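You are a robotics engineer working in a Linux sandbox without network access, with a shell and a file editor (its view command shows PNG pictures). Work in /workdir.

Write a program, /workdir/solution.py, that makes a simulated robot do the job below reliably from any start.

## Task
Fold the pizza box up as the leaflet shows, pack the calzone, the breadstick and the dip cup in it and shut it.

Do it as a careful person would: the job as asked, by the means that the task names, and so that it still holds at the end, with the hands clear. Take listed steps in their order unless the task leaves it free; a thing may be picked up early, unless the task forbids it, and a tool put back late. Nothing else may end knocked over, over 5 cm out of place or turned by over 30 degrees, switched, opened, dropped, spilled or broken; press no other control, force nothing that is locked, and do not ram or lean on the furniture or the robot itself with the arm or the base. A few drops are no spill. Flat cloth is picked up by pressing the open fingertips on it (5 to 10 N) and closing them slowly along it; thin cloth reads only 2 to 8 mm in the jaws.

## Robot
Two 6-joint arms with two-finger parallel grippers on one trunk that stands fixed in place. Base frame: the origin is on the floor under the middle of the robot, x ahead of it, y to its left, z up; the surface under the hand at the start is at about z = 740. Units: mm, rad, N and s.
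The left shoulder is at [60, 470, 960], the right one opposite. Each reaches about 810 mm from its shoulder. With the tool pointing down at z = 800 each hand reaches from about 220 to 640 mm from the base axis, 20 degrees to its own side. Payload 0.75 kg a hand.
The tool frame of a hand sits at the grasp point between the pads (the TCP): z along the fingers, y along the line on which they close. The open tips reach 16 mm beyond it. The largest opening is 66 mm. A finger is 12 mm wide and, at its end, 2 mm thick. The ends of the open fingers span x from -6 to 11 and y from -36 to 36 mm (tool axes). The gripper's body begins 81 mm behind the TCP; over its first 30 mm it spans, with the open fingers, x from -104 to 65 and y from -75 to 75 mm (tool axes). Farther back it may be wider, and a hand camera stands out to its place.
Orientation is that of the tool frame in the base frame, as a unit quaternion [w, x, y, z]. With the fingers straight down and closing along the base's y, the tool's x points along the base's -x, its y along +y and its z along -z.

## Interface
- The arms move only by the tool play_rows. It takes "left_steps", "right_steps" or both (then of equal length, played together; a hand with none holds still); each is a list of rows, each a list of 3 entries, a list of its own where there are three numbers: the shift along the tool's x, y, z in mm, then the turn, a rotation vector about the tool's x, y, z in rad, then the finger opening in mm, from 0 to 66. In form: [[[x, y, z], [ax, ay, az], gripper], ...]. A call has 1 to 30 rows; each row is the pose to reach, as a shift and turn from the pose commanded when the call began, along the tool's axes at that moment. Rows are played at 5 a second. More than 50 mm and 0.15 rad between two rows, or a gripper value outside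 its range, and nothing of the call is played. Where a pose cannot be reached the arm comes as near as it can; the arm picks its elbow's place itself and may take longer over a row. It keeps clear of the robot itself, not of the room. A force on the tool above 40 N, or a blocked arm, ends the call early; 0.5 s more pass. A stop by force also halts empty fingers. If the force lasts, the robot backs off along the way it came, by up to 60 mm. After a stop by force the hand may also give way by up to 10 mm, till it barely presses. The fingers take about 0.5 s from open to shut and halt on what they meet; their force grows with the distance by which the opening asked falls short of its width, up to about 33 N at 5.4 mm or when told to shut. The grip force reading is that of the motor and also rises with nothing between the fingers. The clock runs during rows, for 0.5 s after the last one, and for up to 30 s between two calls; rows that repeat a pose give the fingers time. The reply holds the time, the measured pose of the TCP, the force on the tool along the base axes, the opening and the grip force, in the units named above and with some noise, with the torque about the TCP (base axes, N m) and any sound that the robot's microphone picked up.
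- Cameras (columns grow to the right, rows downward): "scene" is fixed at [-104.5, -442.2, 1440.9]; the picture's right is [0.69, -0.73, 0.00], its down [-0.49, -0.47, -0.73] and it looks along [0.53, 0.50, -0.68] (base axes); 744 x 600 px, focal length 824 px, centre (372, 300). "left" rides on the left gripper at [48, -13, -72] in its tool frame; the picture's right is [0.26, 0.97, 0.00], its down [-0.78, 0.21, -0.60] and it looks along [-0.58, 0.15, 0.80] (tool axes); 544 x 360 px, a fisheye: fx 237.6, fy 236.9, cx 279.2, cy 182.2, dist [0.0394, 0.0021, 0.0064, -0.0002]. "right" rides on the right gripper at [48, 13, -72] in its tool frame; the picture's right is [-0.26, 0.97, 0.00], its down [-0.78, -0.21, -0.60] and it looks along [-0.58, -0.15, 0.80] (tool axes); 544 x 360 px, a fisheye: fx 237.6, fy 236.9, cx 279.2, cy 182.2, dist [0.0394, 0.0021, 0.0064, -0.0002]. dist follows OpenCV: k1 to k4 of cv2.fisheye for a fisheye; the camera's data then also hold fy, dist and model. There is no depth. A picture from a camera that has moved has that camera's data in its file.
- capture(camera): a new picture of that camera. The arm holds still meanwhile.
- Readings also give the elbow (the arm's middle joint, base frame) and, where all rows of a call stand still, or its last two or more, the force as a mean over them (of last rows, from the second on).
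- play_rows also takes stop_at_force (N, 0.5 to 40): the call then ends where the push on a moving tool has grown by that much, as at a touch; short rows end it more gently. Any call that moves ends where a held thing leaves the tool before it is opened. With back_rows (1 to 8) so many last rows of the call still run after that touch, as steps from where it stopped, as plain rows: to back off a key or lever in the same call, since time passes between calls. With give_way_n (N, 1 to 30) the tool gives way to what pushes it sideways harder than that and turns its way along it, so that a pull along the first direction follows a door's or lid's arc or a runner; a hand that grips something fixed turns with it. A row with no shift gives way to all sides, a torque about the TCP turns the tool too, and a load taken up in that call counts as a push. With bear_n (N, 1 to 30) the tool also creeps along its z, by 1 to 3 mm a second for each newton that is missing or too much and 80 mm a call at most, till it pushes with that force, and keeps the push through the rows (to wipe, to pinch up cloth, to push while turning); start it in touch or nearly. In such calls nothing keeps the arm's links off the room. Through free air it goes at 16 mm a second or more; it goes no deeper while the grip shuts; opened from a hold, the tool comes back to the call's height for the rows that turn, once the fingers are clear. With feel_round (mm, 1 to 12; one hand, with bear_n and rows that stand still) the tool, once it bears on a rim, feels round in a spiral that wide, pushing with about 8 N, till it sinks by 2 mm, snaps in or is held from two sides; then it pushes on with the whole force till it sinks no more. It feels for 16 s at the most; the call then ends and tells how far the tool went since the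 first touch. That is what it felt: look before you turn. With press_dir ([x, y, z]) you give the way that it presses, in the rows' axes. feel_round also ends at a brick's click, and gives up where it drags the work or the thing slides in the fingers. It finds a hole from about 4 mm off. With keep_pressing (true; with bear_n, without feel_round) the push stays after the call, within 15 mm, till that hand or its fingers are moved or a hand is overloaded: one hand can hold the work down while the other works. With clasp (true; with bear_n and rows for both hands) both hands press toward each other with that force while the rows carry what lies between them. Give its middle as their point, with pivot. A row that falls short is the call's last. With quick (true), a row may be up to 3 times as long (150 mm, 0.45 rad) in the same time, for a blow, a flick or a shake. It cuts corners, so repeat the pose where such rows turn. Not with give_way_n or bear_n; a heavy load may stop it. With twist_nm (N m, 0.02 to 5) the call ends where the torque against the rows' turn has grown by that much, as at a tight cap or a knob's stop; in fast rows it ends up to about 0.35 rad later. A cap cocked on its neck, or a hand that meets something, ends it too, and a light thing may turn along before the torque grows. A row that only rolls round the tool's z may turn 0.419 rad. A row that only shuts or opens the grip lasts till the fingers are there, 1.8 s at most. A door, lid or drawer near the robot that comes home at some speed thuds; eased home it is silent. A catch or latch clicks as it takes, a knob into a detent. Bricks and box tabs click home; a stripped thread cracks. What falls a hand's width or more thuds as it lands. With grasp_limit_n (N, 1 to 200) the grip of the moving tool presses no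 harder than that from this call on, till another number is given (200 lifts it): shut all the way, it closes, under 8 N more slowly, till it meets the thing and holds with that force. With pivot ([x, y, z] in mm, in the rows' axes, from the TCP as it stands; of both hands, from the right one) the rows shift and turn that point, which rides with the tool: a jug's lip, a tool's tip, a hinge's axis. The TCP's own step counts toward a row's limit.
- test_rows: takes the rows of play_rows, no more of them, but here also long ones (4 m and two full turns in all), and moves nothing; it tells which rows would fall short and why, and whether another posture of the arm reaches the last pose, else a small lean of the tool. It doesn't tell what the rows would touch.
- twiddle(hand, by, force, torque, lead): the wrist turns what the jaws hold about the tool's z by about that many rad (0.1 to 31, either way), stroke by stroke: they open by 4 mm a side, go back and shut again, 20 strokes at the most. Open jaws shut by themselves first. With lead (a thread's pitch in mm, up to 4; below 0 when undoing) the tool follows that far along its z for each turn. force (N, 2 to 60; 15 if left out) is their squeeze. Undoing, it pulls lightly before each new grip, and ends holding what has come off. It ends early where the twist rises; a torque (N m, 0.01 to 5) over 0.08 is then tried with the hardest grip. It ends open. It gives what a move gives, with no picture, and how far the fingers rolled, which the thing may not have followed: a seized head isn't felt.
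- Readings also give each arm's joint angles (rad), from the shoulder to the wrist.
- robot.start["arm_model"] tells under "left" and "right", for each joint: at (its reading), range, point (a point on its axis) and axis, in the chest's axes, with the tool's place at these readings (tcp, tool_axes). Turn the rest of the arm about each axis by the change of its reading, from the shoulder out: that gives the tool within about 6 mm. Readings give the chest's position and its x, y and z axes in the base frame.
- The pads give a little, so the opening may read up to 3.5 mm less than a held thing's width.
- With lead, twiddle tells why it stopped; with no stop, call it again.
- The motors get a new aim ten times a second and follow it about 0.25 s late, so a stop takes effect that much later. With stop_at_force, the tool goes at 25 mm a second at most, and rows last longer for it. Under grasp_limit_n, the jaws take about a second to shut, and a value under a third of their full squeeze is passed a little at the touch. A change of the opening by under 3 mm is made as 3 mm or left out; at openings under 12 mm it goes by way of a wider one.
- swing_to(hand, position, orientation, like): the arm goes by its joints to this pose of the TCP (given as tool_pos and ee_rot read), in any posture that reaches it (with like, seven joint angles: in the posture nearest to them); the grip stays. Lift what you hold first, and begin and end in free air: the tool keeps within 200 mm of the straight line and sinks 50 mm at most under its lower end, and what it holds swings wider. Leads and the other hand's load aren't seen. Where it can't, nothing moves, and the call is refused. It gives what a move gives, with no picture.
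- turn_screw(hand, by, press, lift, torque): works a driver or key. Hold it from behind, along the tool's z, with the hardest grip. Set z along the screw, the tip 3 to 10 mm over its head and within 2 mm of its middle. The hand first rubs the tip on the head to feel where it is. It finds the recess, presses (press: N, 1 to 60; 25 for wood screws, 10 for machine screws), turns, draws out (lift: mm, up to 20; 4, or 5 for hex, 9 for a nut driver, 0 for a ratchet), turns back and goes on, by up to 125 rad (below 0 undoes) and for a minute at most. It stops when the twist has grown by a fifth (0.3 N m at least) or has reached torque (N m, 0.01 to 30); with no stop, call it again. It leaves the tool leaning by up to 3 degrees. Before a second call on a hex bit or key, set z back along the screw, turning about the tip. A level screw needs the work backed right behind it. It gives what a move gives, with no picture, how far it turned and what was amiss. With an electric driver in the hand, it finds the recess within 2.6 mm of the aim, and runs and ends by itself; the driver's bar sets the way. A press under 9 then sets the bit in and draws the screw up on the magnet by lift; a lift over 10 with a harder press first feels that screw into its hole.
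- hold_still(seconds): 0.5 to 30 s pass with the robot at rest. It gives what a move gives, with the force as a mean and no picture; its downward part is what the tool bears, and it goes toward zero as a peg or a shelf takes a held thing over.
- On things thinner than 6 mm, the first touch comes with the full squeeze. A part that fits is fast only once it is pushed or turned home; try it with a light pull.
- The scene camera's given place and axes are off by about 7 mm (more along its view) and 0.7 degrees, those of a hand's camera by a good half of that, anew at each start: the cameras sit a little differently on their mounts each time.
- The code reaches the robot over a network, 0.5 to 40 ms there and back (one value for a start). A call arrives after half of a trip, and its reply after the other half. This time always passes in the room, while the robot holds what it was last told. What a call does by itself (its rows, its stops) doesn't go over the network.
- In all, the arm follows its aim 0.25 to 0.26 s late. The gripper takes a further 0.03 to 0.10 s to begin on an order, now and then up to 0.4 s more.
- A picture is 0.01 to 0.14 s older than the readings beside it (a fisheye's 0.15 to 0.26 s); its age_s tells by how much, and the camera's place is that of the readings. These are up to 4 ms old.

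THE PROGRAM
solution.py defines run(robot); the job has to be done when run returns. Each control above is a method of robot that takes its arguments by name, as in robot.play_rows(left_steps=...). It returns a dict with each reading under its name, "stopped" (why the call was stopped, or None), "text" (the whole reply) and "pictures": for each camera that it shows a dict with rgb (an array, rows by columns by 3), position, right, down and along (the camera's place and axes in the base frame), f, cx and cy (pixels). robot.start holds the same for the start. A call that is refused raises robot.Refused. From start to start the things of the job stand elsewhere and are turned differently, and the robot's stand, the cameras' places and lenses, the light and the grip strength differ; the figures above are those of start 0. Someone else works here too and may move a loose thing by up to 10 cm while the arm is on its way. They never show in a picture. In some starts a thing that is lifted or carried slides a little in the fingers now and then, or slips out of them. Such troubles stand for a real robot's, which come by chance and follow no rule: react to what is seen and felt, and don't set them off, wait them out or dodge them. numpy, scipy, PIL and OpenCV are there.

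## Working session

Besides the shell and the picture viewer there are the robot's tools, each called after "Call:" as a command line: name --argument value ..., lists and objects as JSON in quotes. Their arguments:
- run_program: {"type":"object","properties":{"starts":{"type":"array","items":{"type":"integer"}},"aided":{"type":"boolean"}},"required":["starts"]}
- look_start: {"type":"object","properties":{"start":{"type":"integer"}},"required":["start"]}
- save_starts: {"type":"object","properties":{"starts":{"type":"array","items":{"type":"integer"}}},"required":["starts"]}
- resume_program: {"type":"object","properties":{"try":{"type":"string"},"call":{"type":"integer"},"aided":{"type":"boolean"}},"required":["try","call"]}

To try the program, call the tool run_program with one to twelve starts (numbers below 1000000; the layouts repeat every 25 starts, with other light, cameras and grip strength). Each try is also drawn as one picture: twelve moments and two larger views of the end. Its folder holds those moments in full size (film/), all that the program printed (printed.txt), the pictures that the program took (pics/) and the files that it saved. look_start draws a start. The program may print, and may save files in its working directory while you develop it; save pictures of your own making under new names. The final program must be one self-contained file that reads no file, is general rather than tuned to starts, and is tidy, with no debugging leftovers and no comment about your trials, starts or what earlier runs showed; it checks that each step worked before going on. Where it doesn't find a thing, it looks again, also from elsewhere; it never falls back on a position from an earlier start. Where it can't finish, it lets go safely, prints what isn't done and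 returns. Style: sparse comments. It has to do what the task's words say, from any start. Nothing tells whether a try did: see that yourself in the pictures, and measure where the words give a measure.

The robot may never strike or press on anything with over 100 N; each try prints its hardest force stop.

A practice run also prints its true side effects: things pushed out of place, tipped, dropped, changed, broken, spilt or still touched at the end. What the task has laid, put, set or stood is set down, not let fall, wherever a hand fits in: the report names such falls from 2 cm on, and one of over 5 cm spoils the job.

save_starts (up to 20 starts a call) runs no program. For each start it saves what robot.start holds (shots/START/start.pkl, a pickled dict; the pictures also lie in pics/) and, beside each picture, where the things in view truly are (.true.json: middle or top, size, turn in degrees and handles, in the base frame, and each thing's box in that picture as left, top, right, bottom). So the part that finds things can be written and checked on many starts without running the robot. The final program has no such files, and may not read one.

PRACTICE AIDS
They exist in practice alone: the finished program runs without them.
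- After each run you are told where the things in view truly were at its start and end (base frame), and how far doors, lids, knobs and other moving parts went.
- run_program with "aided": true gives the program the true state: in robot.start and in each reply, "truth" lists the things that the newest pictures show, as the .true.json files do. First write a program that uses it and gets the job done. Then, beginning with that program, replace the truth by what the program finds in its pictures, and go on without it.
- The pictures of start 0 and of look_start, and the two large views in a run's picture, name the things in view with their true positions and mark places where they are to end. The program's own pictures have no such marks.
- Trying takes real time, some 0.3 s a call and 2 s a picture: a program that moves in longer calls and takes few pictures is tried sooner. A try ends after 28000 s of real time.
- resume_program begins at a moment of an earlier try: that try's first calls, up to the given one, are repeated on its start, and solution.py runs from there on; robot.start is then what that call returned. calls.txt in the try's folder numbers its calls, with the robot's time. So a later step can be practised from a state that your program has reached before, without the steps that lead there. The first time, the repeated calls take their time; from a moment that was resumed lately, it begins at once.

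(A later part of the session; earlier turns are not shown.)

Call:
run_program --starts '[203,219,207,208,211,217,218,214,215,224]' --aided true

```text
start 203: the program ran to its end; ended at 1410 s after 634 calls; force stops 1, the hardest at 40 N; side effects: none; picture: runs/095_start203/film.png
truly, at the start (base frame, mm): pizza box middle [492.0, 130.0, 741.0], turned -5.0 degrees; calzone middle [356.0, -175.0, 761.0], turned -87.0 degrees; pizza box inside top [492.0, 131.0, 743.0], turned -5.0 degrees; breadstick middle [441.0, -181.0, 760.0], turned -100.0 degrees; dip cup middle [521.0, -186.0, 762.0], turned -84.0 degrees; pizza box left side middle [381.0, 139.0, 741.0], turned to 0.0 degrees (shut 90.0, open 0.0); pizza box left back ear middle [391.0, 255.0, 741.0], turned to 0.0 degrees (shut 90.0, open 0.0); pizza box back wall middle [502.0, 246.0, 741.0], turned to -0.0 degrees (shut 90.0, open 0.0); pizza box left front ear middle [371.0, 22.0, 741.0], turned to -0.0 degrees (shut 90.0, open 0.0); serving board middle [441.0, -181.0, 745.0], turned -94.0 degrees; pizza box left lid wing middle [410.0, 370.0, 741.0], turned to 0.0 degrees (shut 90.0, open 0.0); pizza box front wall middle [482.0, 13.0, 741.0], turned to -0.0 degrees (shut 90.0, open 0.0); pizza box wall top middle [480.0, -16.0, 741.0], turned to -0.0 degrees (shut 90.0, open 0.0); pizza box lid middle [512.0, 358.0, 741.0], turned to 0.0 degrees (shut 90.0, open 0.0); pizza box right side middle [604.0, 120.0, 741.0], turned to 0.0 degrees (shut 90.0, open 0.0); pizza box inner wall middle [477.0, -44.0, 741.0], turned to 0.0 degrees (shut 90.0, open 0.0)
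truly, at the end (base frame, mm): pizza box middle [382.0, 90.0, 741.0], turned -1.0 degrees; pizza box left back ear middle [325.0, 179.0, 767.0], turned to 89.4 degrees (shut 90.0, open 0.0); pizza box back wall middle [384.0, 183.0, 767.0], turned to 87.5 degrees (shut 90.0, open 0.0); serving board middle [441.0, -181.0, 745.0], turned -94.0 degrees; pizza box lid middle [382.0, 97.0, 792.0], turned to 92.8 degrees (shut 90.0, open 0.0); pizza box left lid wing middle [300.0, 95.0, 772.0], turned to 90.1 degrees (shut 90.0, open 0.0); pizza box left side middle [295.0, 91.0, 767.0], turned to 89.4 degrees (shut 90.0, open 0.0); pizza box right side middle [469.0, 89.0, 767.0], turned to 89.3 degrees (shut 90.0, open 0.0)
truly, parts that move: pizza box left side turns from 90 (shut) to 0 (open) degrees: 0 at the start, 0 to 162.1 on the way, 89.4 at the end; pizza box left back ear turns from 90 (shut) to 0 (open) degrees: 0 at the start, -78.1 to 148.6 on the way, 89.4 at the end; pizza box back wall turns from 90 (shut) to 0 (open) degrees: -0 at the start, -1.9 to 90.5 on the way, 87.5 at the end; pizza box left front ear turns from 90 (shut) to 0 (open) degrees: -0 at the start, -77.7 to 149.8 on the way, 89.6 at the end; pizza box left lid wing turns from 90 (shut) to 0 (open) degrees: 0 at the start, 0 to 172 on the way, 90.1 at the end; pizza box front wall turns from 90 (shut) to 0 (open) degrees: -0 at the start, -5.9 to 90.5 on the way, 89.4 at the end; pizza box wall top turns from 90 (shut) to 0 (open) degrees: -0 at the start, -0 to 97 on the way, 89.6 at the end; pizza box lid turns from 90 (shut) to 0 (open) degrees: 0 at the start, -1.6 to 92.8 on the way, 92.8 at the end
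cal 14 misfit 3.8 d=[0,9] 1  edge 280.0
!! 71 fold the near side the finger slid over the edge
!! 161 fold the near side a move was cut short
!! 362 fold the far wing the finger slid off the edge
!! 387 fold the far wing the finger slid off the edge
ALL DONE
634 calls 1531 s @=382,90,-1 fr=89 to=90 in=90 ba=88 li=93 fl=87 ns=89 nfe=90 nbe=89 nw=90 fs=89 ffe=90 fbe=90 fw=89 cal=[351,61,754,-89,0] bre=[424,89,753,-91,0] dip=[358,139,756,-53,0] ser=[441,-181,745,-94,0]

start 219: the program ran to its end; ended at 1366 s after 613 calls; force stops 0; side effects: none; picture: runs/095_start219/film.png
truly, at the start (base frame, mm): pizza box middle [398.0, 120.0, 741.0], turned 6.0 degrees; calzone middle [407.0, -257.0, 761.0], turned -42.0 degrees; pizza box inside top [398.0, 122.0, 743.0], turned 6.0 degrees; breadstick middle [471.0, -201.0, 760.0], turned -55.0 degrees; dip cup middle [531.0, -148.0, 762.0], turned -39.0 degrees; pizza box left side middle [287.0, 109.0, 741.0], turned to 0.0 degrees (shut 90.0, open 0.0); pizza box left front ear middle [298.0, -8.0, 741.0], turned to -0.0 degrees (shut 90.0, open 0.0); pizza box front wall middle [409.0, 3.0, 741.0], turned to -0.0 degrees (shut 90.0, open 0.0); pizza box inner wall middle [415.0, -54.0, 741.0], turned to 0.0 degrees (shut 90.0, open 0.0); serving board middle [471.0, -201.0, 745.0], turned -49.0 degrees; pizza box wall top middle [412.0, -26.0, 741.0], turned to -0.0 degrees (shut 90.0, open 0.0); pizza box left back ear middle [275.0, 225.0, 741.0], turned to 0.0 degrees (shut 90.0, open 0.0); pizza box back wall middle [387.0, 237.0, 741.0], turned to -0.0 degrees (shut 90.0, open 0.0); pizza box right side middle [510.0, 131.0, 741.0], turned to 0.0 degrees (shut 90.0, open 0.0);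 pizza box right front ear middle [521.0, 14.0, 741.0], turned to -0.0 degrees (shut 90.0, open 0.0); pizza box left lid wing middle [274.0, 342.0, 741.0], turned to 0.0 degrees (shut 90.0, open 0.0)
truly, at the end (base frame, mm): pizza box middle [375.0, 92.0, 741.0], turned -1.0 degrees; pizza box back wall middle [377.0, 185.0, 767.0], turned to 87.6 degrees (shut 90.0, open 0.0); pizza box right back ear middle [435.0, 179.0, 767.0], turned to 89.5 degrees (shut 90.0, open 0.0); serving board middle [471.0, -201.0, 745.0], turned -49.0 degrees; pizza box lid middle [375.0, 99.0, 791.0], turned to 93.5 degrees (shut 90.0, open 0.0); pizza box left lid wing middle [293.0, 98.0, 771.0], turned to 89.1 degrees (shut 90.0, open 0.0); pizza box left side middle [288.0, 94.0, 767.0], turned to 89.4 degrees (shut 90.0, open 0.0); pizza box right lid wing middle [457.0, 94.0, 771.0], turned to 89.1 degrees (shut 90.0, open 0.0); pizza box right side middle [462.0, 90.0, 767.0], turned to 89.4 degrees (shut 90.0, open 0.0)
truly, parts that move: pizza box left side turns from 90 (shut) to 0 (open) degrees: 0 at the start, 0 to 163.2 on the way, 89.4 at the end; pizza box left front ear turns from 90 (shut) to 0 (open) degrees: -0 at the start, -78.8 to 143.1 on the way, 89.6 at the end; pizza box front wall turns from 90 (shut) to 0 (open) degrees: -0 at the start, -4 to 90.5 on the way, 89.4 at the end; pizza box inner wall turns from 90 (shut) to 0 (open) degrees: 0 at the start, 0 to 110.1 on the way, 88 at the end; pizza box wall top turns from 90 (shut) to 0 (open) degrees: -0 at the start, -0.1 to 96.7 on the way, 91.2 at the end; pizza box left back ear turns from 90 (shut) to 0 (open) degrees: 0 at the start, -78.8 to 142.1 on the way, 89.4 at the end; pizza box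 back wall turns from 90 (shut) to 0 (open) degrees: -0 at the start, -1.9 to 90.5 on the way, 87.6 at the end; pizza box right side turns from 90 (shut) to 0 (open) degrees: 0 at the start, 0 to 162.6 on the way, 89.4 at the end
cal 14 misfit 2.9 d=[1,2] -0  edge 176.0
!! 154 fold the near back ear the left arm finds no way to turn the near back ear in
!! 208 fold the far front ear the left arm finds no way to turn the far front ear in
!! 365 fold the far wing the finger slid off the edge
!! 422 fold the flap the finger slid off the edge
ALL DONE
613 calls 1468 s @=375,92,-1 fr=89 to=91 in=88 ba=88 li=94 fl=86 ns=89 nfe=90 nbe=89 nw=89 fs=89 ffe=90 fbe=90 fw=89 cal=[344,65,754,-90,0] bre=[416,92,753,-91,0] dip=[350,140,756,-10,0] ser=[471,-201,745,-49,0]

start 207: the program ran to its end; ended at 1431 s after 638 calls; force stops 2, the hardest at 40 N; side effects: none; picture: runs/095_start207/film.png
truly, at the start (base frame, mm): pizza box middle [483.0, 43.0, 742.0], turned 2.0 degrees; calzone middle [444.0, -265.0, 761.0], turned 104.0 degrees; pizza box inside top [483.0, 45.0, 743.0], turned 2.0 degrees; breadstick middle [360.0, -276.0, 760.0], turned 91.0 degrees; dip cup middle [280.0, -285.0, 762.0], turned 107.0 degrees; pizza box left side middle [371.0, 39.0, 742.0], turned to -0.0 degrees (shut 90.0, open 0.0); serving board middle [360.0, -276.0, 745.0], turned 97.0 degrees; pizza box left front ear middle [375.0, -78.0, 742.0], turned to -0.0 degrees (shut 90.0, open 0.0); pizza box left back ear middle [366.0, 156.0, 742.0], turned to 0.0 degrees (shut 90.0, open 0.0); pizza box front wall middle [487.0, -74.0, 742.0], turned to 0.0 degrees (shut 90.0, open 0.0); pizza box back wall middle [478.0, 161.0, 742.0], turned to -0.0 degrees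 (shut 90.0, open 0.0); pizza box wall top middle [488.0, -103.0, 742.0], turned to 0.0 degrees (shut 90.0, open 0.0); pizza box inner wall middle [489.0, -131.0, 741.0], turned to 0.0 degrees (shut 90.0, open 0.0); pizza box right side middle [595.0, 48.0, 742.0], turned to -0.0 degrees (shut 90.0, open 0.0); pizza box left lid wing middle [372.0, 272.0, 741.0], turned to 0.0 degrees (shut 90.0, open 0.0); pizza box right front ear middle [599.0, -70.0, 742.0], turned to 0.0 degrees (shut 90.0, open 0.0)
truly, at the end (base frame, mm): serving board middle [360.0, -276.0, 745.0], turned 97.0 degrees; scrap tray middle [320.0, 660.0, 751.0], turned -90.0 degrees; pizza box back wall middle [379.0, 193.0, 767.0], turned to 87.6 degrees (shut 90.0, open 0.0); pizza box lid middle [380.0, 107.0, 791.0], turned to 93.4 degrees (shut 90.0, open 0.0); pizza box left lid wing middle [297.0, 103.0, 771.0], turned to 88.7 degrees (shut 90.0, open 0.0); pizza box left side middle [293.0, 99.0, 767.0], turned to 89.4 degrees (shut 90.0, open 0.0); pizza box right lid wing middle [462.0, 105.0, 771.0], turned to 88.0 degrees (shut 90.0, open 0.0); pizza box right side middle [466.0, 101.0, 767.0], turned to 89.4 degrees (shut 90.0, open 0.0)
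truly, parts that move: pizza box left side turns from 90 (shut) to 0 (open) degrees: -0 at the start, -0 to 163.4 on the way, 89.4 at the end; pizza box left front ear turns from 90 (shut) to 0 (open) degrees: -0 at the start, -78.8 to 143.2 on the way, 89.6 at the end; pizza box left back ear turns from 90 (shut) to 0 (open) degrees: 0 at the start, -78.8 to 142.7 on the way, 89.4 at the end; pizza box front wall turns from 90 (shut) to 0 (open) degrees: 0 at the start, -5.5 to 90.5 on the way, 89.4 at the end; pizza box back wall turns from 90 (shut) to 0 (open) degrees: -0 at the start, -1.9 to 90.5 on the way, 87.6 at the end; pizza box wall top turns from 90 (shut) to 0 (open) degrees: 0 at the start, -0.3 to 96.8 on the way, 90 at the end; pizza box inner wall turns from 90 (shut) to 0 (open) degrees: 0 at the start, 0 to 110.2 on the way, 89.2 at the end; pizza box right side turns from 90 (shut) to 0 (open) degrees: -0 at the start, -0 to 162.7 on the way, 89.4 at the end
cal 14 misfit 4.6 d=[5,1] 0  edge 184.0
!! 90 fold the near side a move was cut short
!! 120 fold the far side the left arm finds no way to lift the far side
!! 177 fold the far side the finger slid off the edge
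!! 214 fold the near side a move was cut short
!! 411 fold the far wing the finger slid off the edge
ALL DONE
638 calls 1512 s @=380,100,1 fr=89 to=90 in=89 ba=88 li=93 fl=86 ns=89 nfe=90 nbe=89 nw=89 fs=89 ffe=90 fbe=90 fw=88 cal=[350,68,754,91,0] bre=[426,99,753,90,0] dip=[356,145,756,97,0] ser=[360,-276,745,97,0]

start 208: the program ran to its end; ended at 1436 s after 641 calls; force stops 2, the hardest at 40 N; side effects: none; picture: runs/095_start208/film.png
truly, at the start (base frame, mm): pizza box middle [338.0, 118.0, 741.0], turned 2.0 degrees; calzone middle [303.0, -161.0, 761.0], turned -88.0 degrees; pizza box inside top [338.0, 119.0, 743.0], turned 2.0 degrees; breadstick middle [388.0, -168.0, 760.0], turned -101.0 degrees; dip cup middle [468.0, -175.0, 762.0], turned -85.0 degrees; pizza box front wall middle [343.0, 0.0, 741.0], turned to -0.0 degrees (shut 90.0, open 0.0); pizza box wall top middle [344.0, -28.0, 741.0], turned to -0.0 degrees (shut 90.0, open 0.0); pizza box right side middle [450.0, 123.0, 741.0], turned to 0.0 degrees (shut 90.0, open 0.0); pizza box left side middle [226.0, 113.0, 741.0], turned to 0.0 degrees (shut 90.0, open 0.0); pizza box inner wall middle [345.0, -57.0, 741.0], turned to 0.0 degrees (shut 90.0, open 0.0); pizza box right front ear middle [455.0, 5.0, 741.0], turned to -0.0 degrees (shut 90.0, open 0.0); pizza box left front ear middle [231.0, -5.0, 741.0], turned to -0.0 degrees (shut 90.0, open 0.0); pizza box back wall middle [333.0, 235.0, 741.0], turned to -0.0 degrees (shut 90.0, open 0.0); serving board middle [388.0, -168.0, 745.0], turned -95.0 degrees; pizza box right back ear middle [445.0, 239.0, 741.0], turned to 0.0 degrees (shut 90.0, open 0.0); pizza box left back ear middle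 [221.0, 229.0, 741.0], turned to 0.0 degrees (shut 90.0, open 0.0)
truly, at the end (base frame, mm): pizza box back wall middle [373.0, 185.0, 767.0], turned to 87.6 degrees (shut 90.0, open 0.0); serving board middle [388.0, -168.0, 745.0], turned -95.0 degrees; scrap tray middle [320.0, 760.0, 751.0], turned -90.0 degrees; pizza box lid middle [372.0, 100.0, 791.0], turned to 93.6 degrees (shut 90.0, open 0.0); pizza box left lid wing middle [289.0, 98.0, 771.0], turned to 88.2 degrees (shut 90.0, open 0.0); pizza box left side middle [285.0, 94.0, 767.0], turned to 89.5 degrees (shut 90.0, open 0.0); leaflet middle [679.0, 289.0, 873.0], turned -77.0 degrees; pizza box right side middle [458.0, 91.0, 767.0], turned to 89.5 degrees (shut 90.0, open 0.0)
truly, parts that move: pizza box front wall turns from 90 (shut) to 0 (open) degrees: -0 at the start, -5.7 to 90.5 on the way, 89.4 at the end; pizza box wall top turns from 90 (shut) to 0 (open) degrees: -0 at the start, -0.1 to 96.5 on the way, 90.8 at the end; pizza box right side turns from 90 (shut) to 0 (open) degrees: 0 at the start, 0 to 162.6 on the way, 89.5 at the end; pizza box left side turns from 90 (shut) to 0 (open) degrees: 0 at the start, 0 to 163.4 on the way, 89.5 at the end; pizza box inner wall turns from 90 (shut) to 0 (open) degrees: 0 at the start, 0 to 102.6 on the way, 88.4 at the end; pizza box right front ear turns from 90 (shut) to 0 (open) degrees: -0 at the start, -77.4 to 144.2 on the way, 89.6 at the end; pizza box left front ear turns from 90 (shut) to 0 (open) degrees: -0 at the start, -78.8 to 142.2 on the way, 89.6 at the end; pizza box back wall turns from 90 (shut) to 0 (open) degrees: -0 at the start, -1.8 to 90.5 on the way, 87.6 at the end
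cal 14 misfit 3.5 d=[5,-3] 0  edge 184.0
!! 102 fold the far side a move was cut short
!! 213 fold the far front ear the left arm finds no way to turn the far front ear in
!! 340 fold the near wing the finger slid off the edge
!! 368 fold the near wing a move was cut short
!! 542 pack the dip cup the dip cup slipped out
ALL DONE
641 calls 1532 s @=372,93,-1 fr=89 to=91 in=88 ba=88 li=94 fl=86 ns=90 nfe=90 nbe=89 nw=88 fs=90 ffe=90 fbe=89 fw=88 cal=[344,62,754,-89,0] bre=[414,92,753,-90,0] dip=[348,141,756,3,0] ser=[388,-168,745,-95,0]

start 211: the program ran to its end; ended at 1390 s after 621 calls; force stops 1, the hardest at 40 N; side effects: none; picture: runs/095_start211/film.png
truly, at the start (base frame, mm): pizza box middle [381.0, 63.0, 741.0], turned 21.0 degrees; calzone middle [437.0, -267.0, 761.0], turned -78.0 degrees; pizza box inside top [380.0, 64.0, 743.0], turned 21.0 degrees; breadstick middle [522.0, -260.0, 760.0], turned -91.0 degrees; dip cup middle [602.0, -252.0, 762.0], turned -75.0 degrees; pizza box back wall middle [339.0, 172.0, 741.0], turned to -0.0 degrees (shut 90.0, open 0.0); pizza box left side middle [276.0, 22.0, 741.0], turned to 0.0 degrees (shut 90.0, open 0.0); pizza box left back ear middle [235.0, 132.0, 741.0], turned to 0.0 degrees (shut 90.0, open 0.0); pizza box right side middle [486.0, 103.0, 741.0], turned to -0.0 degrees (shut 90.0, open 0.0); pizza box right back ear middle [444.0, 212.0, 741.0], turned to 0.0 degrees (shut 90.0, open 0.0); pizza box front wall middle [423.0, -47.0, 741.0], turned to -0.0 degrees (shut 90.0, open 0.0); pizza box lid middle [299.0, 277.0, 741.0], turned to -0.0 degrees (shut 90.0, open 0.0); pizza box left front ear middle [318.0, -87.0, 741.0], turned to -0.0 degrees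 (shut 90.0, open 0.0); pizza box left lid wing middle [202.0, 243.0, 741.0], turned to 0.0 degrees (shut 90.0, open 0.0); pizza box wall top middle [433.0, -74.0, 741.0], turned to -0.0 degrees (shut 90.0, open 0.0); pizza box right front ear middle [528.0, -7.0, 741.0], turned to -0.0 degrees (shut 90.0, open 0.0)
truly, at the end (base frame, mm): scrap tray middle [370.0, 640.0, 751.0], turned -87.0 degrees; pizza box back wall middle [382.0, 191.0, 767.0], turned to 87.6 degrees (shut 90.0, open 0.0); pizza box right back ear middle [440.0, 187.0, 767.0], turned to 89.4 degrees (shut 90.0, open 0.0); serving board middle [522.0, -260.0, 745.0], turned -85.0 degrees; pizza box lid middle [382.0, 106.0, 791.0], turned to 93.4 degrees (shut 90.0, open 0.0); pizza box left lid wing middle [300.0, 103.0, 771.0], turned to 88.8 degrees (shut 90.0, open 0.0); pizza box left side middle [296.0, 98.0, 767.0], turned to 89.4 degrees (shut 90.0, open 0.0); pizza box right lid wing middle [465.0, 103.0, 771.0], turned to 88.6 degrees (shut 90.0, open 0.0); pizza box right side middle [469.0, 99.0, 767.0], turned to 89.4 degrees (shut 90.0, open 0.0)
truly, parts that move: pizza box back wall turns from 90 (shut) to 0 (open) degrees: -0 at the start, -1.9 to 90.5 on the way, 87.6 at the end; pizza box left side turns from 90 (shut) to 0 (open) degrees: 0 at the start, 0 to 163.3 on the way, 89.4 at the end; pizza box left back ear turns from 90 (shut) to 0 (open) degrees: 0 at the start, -78.8 to 149.6 on the way, 89.4 at the end; pizza box right side turns from 90 (shut) to 0 (open) degrees: -0 at the start, -0 to 161.8 on the way, 89.4 at the end; pizza box right back ear turns from 90 (shut) to 0 (open) degrees: 0 at the start, -73.3 to 142.5 on the way, 89.4 at the end; pizza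 box front wall turns from 90 (shut) to 0 (open) degrees: -0 at the start, -3.5 to 90.5 on the way, 89.4 at the end; pizza box lid turns from 90 (shut) to 0 (open) degrees: -0 at the start, -1.6 to 93.4 on the way, 93.4 at the end; pizza box left front ear turns from 90 (shut) to 0 (open) degrees: -0 at the start, -78.8 to 143.6 on the way, 89.6 at the end
cal 14 misfit 4.3 d=[0,-3] 0  edge 224.0
!! 301 fold the near wing the finger slid off the edge
!! 361 fold the far wing the finger slid off the edge
!! 386 fold the far wing the finger slid off the edge
!! 417 fold the far wing a move was cut short
!! 437 fold the flap the finger slid off the edge
ALL DONE
621 calls 1504 s @=382,99,0 fr=89 to=91 in=88 ba=88 li=93 fl=86 ns=89 nfe=90 nbe=89 nw=89 fs=89 ffe=90 fbe=89 fw=89 cal=[349,73,754,-89,0] bre=[423,103,753,-89,0] dip=[353,146,756,-32,0] ser=[522,-260,745,-85,0]

start 217: the program ran to its end; ended at 1378 s after 618 calls; force stops 1, the hardest at 40 N; side effects: none; picture: runs/095_start217/film.png
truly, at the start (base frame, mm): pizza box middle [393.0, 79.0, 741.0], turned 10.0 degrees; calzone middle [401.0, -242.0, 761.0], turned -85.0 degrees; pizza box inside top [393.0, 81.0, 743.0], turned 10.0 degrees; breadstick middle [486.0, -245.0, 760.0], turned -98.0 degrees; dip cup middle [566.0, -248.0, 762.0], turned -82.0 degrees; pizza box left side middle [283.0, 60.0, 741.0], turned to 0.0 degrees (shut 90.0, open 0.0); pizza box left back ear middle [263.0, 175.0, 741.0], turned to 0.0 degrees (shut 90.0, open 0.0); pizza box back wall middle [373.0, 195.0, 741.0], turned to -0.0 degrees (shut 90.0, open 0.0); pizza box front wall middle [413.0, -37.0, 741.0], turned to -0.0 degrees (shut 90.0, open 0.0); pizza box left front ear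 middle [303.0, -56.0, 741.0], turned to -0.0 degrees (shut 90.0, open 0.0); pizza box wall top middle [418.0, -65.0, 741.0], turned to -0.0 degrees (shut 90.0, open 0.0); pizza box right side middle [504.0, 98.0, 741.0], turned to 0.0 degrees (shut 90.0, open 0.0); pizza box inner wall middle [423.0, -93.0, 741.0], turned to 0.0 degrees (shut 90.0, open 0.0); pizza box right back ear middle [484.0, 213.0, 741.0], turned to 0.0 degrees (shut 90.0, open 0.0); pizza box right front ear middle [523.0, -18.0, 741.0], turned to -0.0 degrees (shut 90.0, open 0.0); serving board middle [486.0, -245.0, 745.0], turned -92.0 degrees
truly, at the end (base frame, mm): scrap tray middle [320.0, 660.0, 751.0], turned -90.0 degrees; pizza box back wall middle [376.0, 189.0, 767.0], turned to 87.6 degrees (shut 90.0, open 0.0); serving board middle [486.0, -244.0, 745.0], turned -92.0 degrees; pizza box lid middle [376.0, 104.0, 789.0], turned to 94.3 degrees (shut 90.0, open 0.0); pizza box left lid wing middle [294.0, 101.0, 769.0], turned to 89.3 degrees (shut 90.0, open 0.0); pizza box left side middle [289.0, 97.0, 767.0], turned to 89.6 degrees (shut 90.0, open 0.0); pizza box right lid wing middle [458.0, 101.0, 769.0], turned to 89.5 degrees (shut 90.0, open 0.0); pizza box right side middle [463.0, 96.0, 767.0], turned to 89.6 degrees (shut 90.0, open 0.0)
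truly, parts that move: pizza box left side turns from 90 (shut) to 0 (open) degrees: 0 at the start, 0 to 162.8 on the way, 89.6 at the end; pizza box left back ear turns from 90 (shut) to 0 (open) degrees: 0 at the start, -78.3 to 149.6 on the way, 89.4 at the end; pizza box back wall turns from 90 (shut) to 0 (open) degrees: -0 at the start, -1.9 to 90.5 on the way, 87.6 at the end; pizza box front wall turns from 90 (shut) to 0 (open) degrees: -0 at the start, -5.6 to 90.5 on the way, 89.4 at the end; pizza box left front ear turns from 90 (shut) to 0 (open) degrees: -0 at the start, -77.9 to 143.3 on the way, 89.6 at the end; pizza box wall top turns from 90 (shut) to 0 (open) degrees: -0 at the start, -0.2 to 97.1 on the way, 89.9 at the end; pizza box right side turns from 90 (shut) to 0 (open) degrees: 0 at the start, 0 to 162.6 on the way, 89.6 at the end; pizza box inner wall turns from 90 (shut) to 0 (open) degrees: 0 at the start, 0 to 110.4 on the way, 89.3 at the end
cal 14 misfit 4.4 d=[6,-4] -1  edge 184.0
!! 128 fold the near side a move was cut short
!! 195 fold the far front ear the left arm finds no way to turn the far front ear in
!! 380 fold the far wing the left arm cannot reach [483. 341. 763.]
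ALL DONE
618 calls 1490 s @=376,97,0 fr=89 to=90 in=89 ba=88 li=94 fl=85 ns=90 nfe=90 nbe=89 nw=89 fs=90 ffe=90 fbe=89 fw=90 cal=[344,69,754,-89,0] bre=[418,97,753,-89,0] dip=[350,144,756,-39,0] ser=[486,-244,745,-92,0]

start 218: the program ran to its end; ended at 1271 s after 570 calls; force stops 0; side effects: none; picture: runs/095_start218/film.png
truly, at the start (base frame, mm): pizza box middle [390.0, 94.0, 741.0], turned -2.0 degrees; calzone middle [569.0, -267.0, 761.0], turned 95.0 degrees; pizza box inside top [390.0, 96.0, 743.0], turned -2.0 degrees; breadstick middle [485.0, -264.0, 760.0], turned 82.0 degrees; dip cup middle [405.0, -262.0, 762.0], turned 98.0 degrees; pizza box inner wall middle [385.0, -80.0, 741.0], turned to 0.0 degrees (shut 90.0, open 0.0); serving board middle [485.0, -264.0, 745.0], turned 88.0 degrees; pizza box wall top middle [386.0, -52.0, 741.0], turned to -0.0 degrees (shut 90.0, open 0.0); pizza box left side middle [278.0, 97.0, 741.0], turned to 0.0 degrees (shut 90.0, open 0.0); pizza box front wall middle [387.0, -23.0, 741.0], turned to -0.0 degrees (shut 90.0, open 0.0); pizza box left front ear middle [275.0, -20.0, 741.0], turned to -0.0 degrees (shut 90.0, open 0.0); pizza box back wall middle [394.0, 211.0, 741.0], turned to -0.0 degrees (shut 90.0, open 0.0); pizza box left back ear middle [282.0, 214.0, 741.0], turned to 0.0 degrees (shut 90.0, open 0.0); pizza box right side middle [503.0, 91.0, 741.0], turned to 0.0 degrees (shut 90.0, open 0.0); pizza box right front ear middle [499.0, -27.0, 741.0], turned to -0.0 degrees (shut 90.0, open 0.0); pizza box right back ear middle [506.0, 207.0, 741.0], turned to 0.0 degrees (shut 90.0, open 0.0)
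truly, at the end (base frame, mm): scrap tray middle [370.0, 660.0, 751.0], turned -90.0 degrees; serving board middle [484.0, -264.0, 745.0], turned 88.0 degrees; pizza box back wall middle [384.0, 190.0, 767.0], turned to 87.6 degrees (shut 90.0, open 0.0); pizza box right back ear middle [442.0, 185.0, 767.0], turned to 89.5 degrees (shut 90.0, open 0.0); pizza box lid middle [383.0, 104.0, 790.0], turned to 94.3 degrees (shut 90.0, open 0.0); pizza box left lid wing middle [301.0, 102.0, 769.0], turned to 88.8 degrees (shut 90.0, open 0.0); pizza box left side middle [296.0, 98.0, 767.0], turned to 89.6 degrees (shut 90.0, open 0.0); pizza box right lid wing middle [465.0, 101.0, 769.0], turned to 88.8 degrees (shut 90.0, open 0.0); pizza box right side middle [470.0, 97.0, 767.0], turned to 89.6 degrees (shut 90.0, open 0.0)
truly, parts that move: pizza box inner wall turns from 90 (shut) to 0 (open) degrees: 0 at the start, 0 to 110.1 on the way, 89.4 at the end; pizza box wall top turns from 90 (shut) to 0 (open) degrees: -0 at the start, -0.2 to 96.7 on the way, 89.8 at the end; pizza box left side turns from 90 (shut) to 0 (open) degrees: 0 at the start, 0 to 163.2 on the way, 89.6 at the end; pizza box front wall turns from 90 (shut) to 0 (open) degrees: -0 at the start, -7 to 90.5 on the way, 89.4 at the end; pizza box left front ear turns from 90 (shut) to 0 (open) degrees: -0 at the start, -78.8 to 144.1 on the way, 89.6 at the end; pizza box back wall turns from 90 (shut) to 0 (open) degrees: -0 at the start, -1.5 to 90.5 on the way, 87.6 at the end; pizza box left back ear turns from 90 (shut) to 0 (open) degrees: 0 at the start, -78.8 to 149.9 on the way, 89.5 at the end; pizza box right side turns from 90 (shut) to 0 (open) degrees: 0 at the start, 0 to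 162.9 on the way, 89.6 at the end
cal 14 misfit 4.1 d=[2,-3] 1  edge 232.0
!! 339 fold the far wing the finger slid off the edge
ALL DONE
570 calls 1395 s @=383,97,0 fr=89 to=90 in=89 ba=88 li=94 fl=85 ns=90 nfe=90 nbe=90 nw=89 fs=90 ffe=90 fbe=90 fw=89 cal=[349,70,754,91,0] bre=[421,99,753,89,0] dip=[355,147,756,128,0] ser=[484,-264,745,88,0]

start 214: the program ran to its end; ended at 1340 s after 597 calls; force stops 1, the hardest at 41 N; side effects: none; picture: runs/095_start214/film.png
truly, at the start (base frame, mm): pizza box middle [453.0, 111.0, 741.0], turned -16.0 degrees; calzone middle [544.0, -257.0, 761.0], turned -88.0 degrees; pizza box inside top [453.0, 113.0, 743.0], turned -16.0 degrees; breadstick middle [628.0, -264.0, 760.0], turned -101.0 degrees; dip cup middle [708.0, -271.0, 762.0], turned -85.0 degrees; pizza box left front ear middle [313.0, 28.0, 741.0], turned to -0.0 degrees (shut 90.0, open 0.0); pizza box left side middle [345.0, 141.0, 741.0], turned to 0.0 degrees (shut 90.0, open 0.0); pizza box inner wall middle [406.0, -57.0, 741.0], turned to 0.0 degrees (shut 90.0, open 0.0); pizza box front wall middle [421.0, -2.0, 741.0], turned to -0.0 degrees (shut 90.0, open 0.0); pizza box wall top middle [413.0, -29.0, 741.0], turned to -0.0 degrees (shut 90.0, open 0.0); serving board middle [628.0, -264.0, 745.0], turned -95.0 degrees; pizza box left back ear middle [376.0, 254.0, 741.0], turned to 0.0 degrees (shut 90.0, open 0.0); pizza box right front ear middle [529.0, -32.0, 741.0], turned to -0.0 degrees (shut 90.0, open 0.0); pizza box back wall middle [484.0, 224.0, 741.0], turned to -0.0 degrees (shut 90.0, open 0.0); pizza box right side middle [561.0, 81.0, 741.0], turned to 0.0 degrees (shut 90.0, open 0.0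)
truly, at the end (base frame, mm): pizza box middle [382.0, 90.0, 741.0], turned 2.0 degrees; pizza box back wall middle [378.0, 182.0, 767.0], turned to 87.6 degrees (shut 90.0, open 0.0); pizza box right back ear middle [437.0, 180.0, 767.0], turned to 89.5 degrees (shut 90.0, open 0.0); pizza box lid middle [382.0, 97.0, 791.0], turned to 93.6 degrees (shut 90.0, open 0.0); pizza box left lid wing middle [300.0, 91.0, 771.0], turned to 89.5 degrees (shut 90.0, open 0.0); pizza box left side middle [295.0, 87.0, 767.0], turned to 89.5 degrees (shut 90.0, open 0.0); serving board middle [628.0, -264.0, 745.0], turned -95.0 degrees; pizza box right lid wing middle [464.0, 97.0, 771.0], turned to 89.3 degrees (shut 90.0, open 0.0); pizza box right side middle [468.0, 93.0, 767.0], turned to 89.5 degrees (shut 90.0, open 0.0)
truly, parts that move: pizza box left front ear turns from 90 (shut) to 0 (open) degrees: -0 at the start, -78.8 to 149.5 on the way, 89.6 at the end; pizza box left side turns from 90 (shut) to 0 (open) degrees: 0 at the start, 0 to 163.2 on the way, 89.5 at the end; pizza box inner wall turns from 90 (shut) to 0 (open) degrees: 0 at the start, 0 to 110.5 on the way, 88.7 at the end; pizza box front wall turns from 90 (shut) to 0 (open) degrees: -0 at the start, -3.9 to 90.5 on the way, 89.4 at the end; pizza box wall top turns from 90 (shut) to 0 (open) degrees: -0 at the start, -0.2 to 93.5 on the way, 90.5 at the end; pizza box left back ear turns from 90 (shut) to 0 (open) degrees: 0 at the start, -78.8 to 140.9 on the way, 89.5 at the end; pizza box right front ear turns from 90 (shut) to 0 (open) degrees: -0 at the start, -77 to 148.9 on the way, 89.6 at the end; pizza box back wall turns from 90 (shut) to 0 (open) degrees: -0 at the start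, -1.9 to 90.5 on the way, 87.6 at the end
cal 14 misfit 3.5 d=[8,1] 0  edge 288.0
!! 303 fold the near wing the finger slid off the edge
!! 321 fold the near wing a move was cut short
!! 519 pack the calzone the calzone slipped out
ALL DONE
597 calls 1454 s @=382,90,2 fr=89 to=90 in=89 ba=88 li=94 fl=86 ns=90 nfe=90 nbe=90 nw=90 fs=90 ffe=90 fbe=90 fw=89 cal=[354,61,754,-87,0] bre=[424,95,753,-87,0] dip=[354,140,756,6,0] ser=[628,-264,745,-95,0]

start 215: the program ran to its end; ended at 1386 s after 608 calls; force stops 1, the hardest at 40 N; side effects: none; picture: runs/095_start215/film.png
truly, at the start (base frame, mm): pizza box middle [442.0, 237.0, 741.0], turned 43.0 degrees; calzone middle [391.0, -105.0, 761.0], turned -103.0 degrees; pizza box inside top [441.0, 239.0, 743.0], turned 43.0 degrees; breadstick middle [471.0, -133.0, 760.0], turned -116.0 degrees; dip cup middle [546.0, -160.0, 762.0], turned -100.0 degrees; pizza box left side middle [360.0, 160.0, 741.0], turned to 0.0 degrees (shut 90.0, open 0.0); serving board middle [471.0, -133.0, 745.0], turned -110.0 degrees; pizza box left back ear middle [280.0, 245.0, 741.0], turned to 0.0 degrees (shut 90.0, open 0.0); pizza box left front ear middle [441.0, 75.0, 741.0], turned to -0.0 degrees (shut 90.0, open 0.0); pizza box back wall middle [361.0, 322.0, 741.0], turned to -0.0 degrees (shut 90.0, open 0.0); pizza box front wall middle [523.0, 152.0, 741.0], turned to -0.0 degrees (shut 90.0, open 0.0); pizza box wall top middle [542.0, 131.0, 741.0], turned to -0.0 degrees (shut 90.0, open 0.0); pizza box right side middle [523.0, 314.0, 741.0], turned to 0.0 degrees (shut 90.0, open 0.0); pizza box inner wall middle [562.0, 111.0, 741.0], turned to 0.0 degrees (shut 90.0, open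 0.0); pizza box right back ear middle [443.0, 399.0, 741.0], turned to 0.0 degrees (shut 90.0, open 0.0); pizza box left lid wing middle [208.0, 336.0, 741.0], turned to 0.0 degrees (shut 90.0, open 0.0)
truly, at the end (base frame, mm): pizza box back wall middle [379.0, 184.0, 767.0], turned to 87.6 degrees (shut 90.0, open 0.0); pizza box lid middle [378.0, 98.0, 791.0], turned to 93.5 degrees (shut 90.0, open 0.0); pizza box left lid wing middle [296.0, 95.0, 771.0], turned to 89.0 degrees (shut 90.0, open 0.0); pizza box left side middle [292.0, 91.0, 767.0], turned to 89.6 degrees (shut 90.0, open 0.0); serving board middle [471.0, -133.0, 745.0], turned -109.0 degrees; pizza box right side middle [465.0, 91.0, 767.0], turned to 89.6 degrees (shut 90.0, open 0.0)
truly, parts that move: pizza box left side turns from 90 (shut) to 0 (open) degrees: 0 at the start, 0 to 163.2 on the way, 89.6 at the end; pizza box left back ear turns from 90 (shut) to 0 (open) degrees: 0 at the start, -78.8 to 141.4 on the way, 89.4 at the end; pizza box left front ear turns from 90 (shut) to 0 (open) degrees: -0 at the start, -78.8 to 144.3 on the way, 89.6 at the end; pizza box back wall turns from 90 (shut) to 0 (open) degrees: -0 at the start, -1.6 to 90.5 on the way, 87.6 at the end; pizza box front wall turns from 90 (shut) to 0 (open) degrees: -0 at the start, -3 to 90.6 on the way, 89.5 at the end; pizza box wall top turns from 90 (shut) to 0 (open) degrees: -0 at the start, -0.3 to 97.5 on the way, 92.9 at the end; pizza box right side turns from 90 (shut) to 0 (open) degrees: 0 at the start, 0 to 151 on the way, 89.6 at the end; pizza box inner wall turns from 90 (shut) to 0 (open) degrees: 0 at the start, 0 to 99.7 on the way, 86.3 at the end
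cal 14 misfit 4.0 d=[1,7] 1  edge 184.0
!! 318 fold the near wing the finger slid off the edge
!! 382 fold the far wing a move was cut short
ALL DONE
608 calls 1508 s @=378,91,0 fr=90 to=93 in=86 ba=88 li=94 fl=86 ns=90 nfe=90 nbe=89 nw=89 fs=90 ffe=90 fbe=89 fw=89 cal=[349,67,754,-89,0] bre=[422,92,753,-89,0] dip=[355,141,756,-16,0] ser=[471,-133,745,-109,0]

start 224: the program ran to its end; ended at 1386 s after 620 calls; force stops 1, the hardest at 42 N; side effects: none; picture: runs/095_start224/film.png
truly, at the start (base frame, mm): pizza box middle [491.0, 118.0, 741.0], turned -9.0 degrees; calzone middle [417.0, -189.0, 761.0], turned -77.0 degrees; pizza box inside top [491.0, 120.0, 743.0], turned -9.0 degrees; breadstick middle [502.0, -180.0, 760.0], turned -90.0 degrees; dip cup middle [581.0, -172.0, 762.0], turned -74.0 degrees; pizza box left side middle [380.0, 135.0, 741.0], turned to 0.0 degrees (shut 90.0, open 0.0); pizza box left front ear middle [362.0, 19.0, 741.0], turned to -0.0 degrees (shut 90.0, open 0.0); pizza box inner wall middle [464.0, -54.0, 741.0], turned to 0.0 degrees (shut 90.0, open 0.0); pizza box wall top middle [468.0, -26.0, 741.0], turned to -0.0 degrees (shut 90.0, open 0.0); serving board middle [502.0, -180.0, 745.0], turned -84.0 degrees; pizza box left back ear middle [398.0, 251.0, 741.0], turned to 0.0 degrees (shut 90.0, open 0.0); pizza box front wall middle [473.0, 2.0, 741.0], turned to -0.0 degrees (shut 90.0, open 0.0); pizza box back wall middle [508.0, 234.0, 741.0], turned to -0.0 degrees (shut 90.0, open 0.0); pizza box right front ear middle [583.0, -15.0, 741.0], turned to -0.0 degrees (shut 90.0, open 0.0); pizza box left lid wing middle [425.0, 364.0, 741.0], turned to 0.0 degrees (shut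 90.0, open 0.0); pizza box right side middle [601.0, 101.0, 741.0], turned to 0.0 degrees (shut 90.0, open 0.0)
truly, at the end (base frame, mm): pizza box back wall middle [380.0, 187.0, 767.0], turned to 87.6 degrees (shut 90.0, open 0.0); pizza box right back ear middle [438.0, 183.0, 767.0], turned to 89.4 degrees (shut 90.0, open 0.0); pizza box lid middle [380.0, 101.0, 790.0], turned to 93.8 degrees (shut 90.0, open 0.0); serving board middle [502.0, -180.0, 745.0], turned -84.0 degrees; pizza box left side middle [293.0, 94.0, 767.0], turned to 89.5 degrees (shut 90.0, open 0.0); pizza box right lid wing middle [463.0, 99.0, 770.0], turned to 88.1 degrees (shut 90.0, open 0.0); pizza box right side middle [467.0, 94.0, 767.0], turned to 89.5 degrees (shut 90.0, open 0.0)
truly, parts that move: pizza box left side turns from 90 (shut) to 0 (open) degrees: 0 at the start, 0 to 163.4 on the way, 89.5 at the end; pizza box left front ear turns from 90 (shut) to 0 (open) degrees: -0 at the start, -78.8 to 150 on the way, 89.6 at the end; pizza box inner wall turns from 90 (shut) to 0 (open) degrees: 0 at the start, 0 to 104.4 on the way, 87.7 at the end; pizza box wall top turns from 90 (shut) to 0 (open) degrees: -0 at the start, -0 to 96.9 on the way, 91.5 at the end; pizza box left back ear turns from 90 (shut) to 0 (open) degrees: 0 at the start, -78.8 to 142.1 on the way, 89.4 at the end; pizza box front wall turns from 90 (shut) to 0 (open) degrees: -0 at the start, -6.3 to 90.5 on the way, 89.4 at the end; pizza box back wall turns from 90 (shut) to 0 (open) degrees: -0 at the start, -1.2 to 90.5 on the way, 87.6 at the end; pizza box right front ear turns from 90 (shut) to 0 (open) degrees: -0 at the start, -76.8 to 148.9 on the way, 89.6 at the end
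cal 14 misfit 3.5 d=[2,2] 1  edge 280.0
!! 366 fold the far wing the finger slid off the edge
!! 394 fold the far wing a move was cut short
!! 526 pack the dip cup the dip cup has moved
ALL DONE
620 calls 1510 s @=380,94,0 fr=89 to=92 in=88 ba=88 li=94 fl=86 ns=90 nfe=90 nbe=89 nw=89 fs=90 ffe=90 fbe=89 fw=88 cal=[347,64,754,-88,0] bre=[418,96,753,-89,0] dip=[354,141,756,-3,0] ser=[502,-180,745,-84,0]
```

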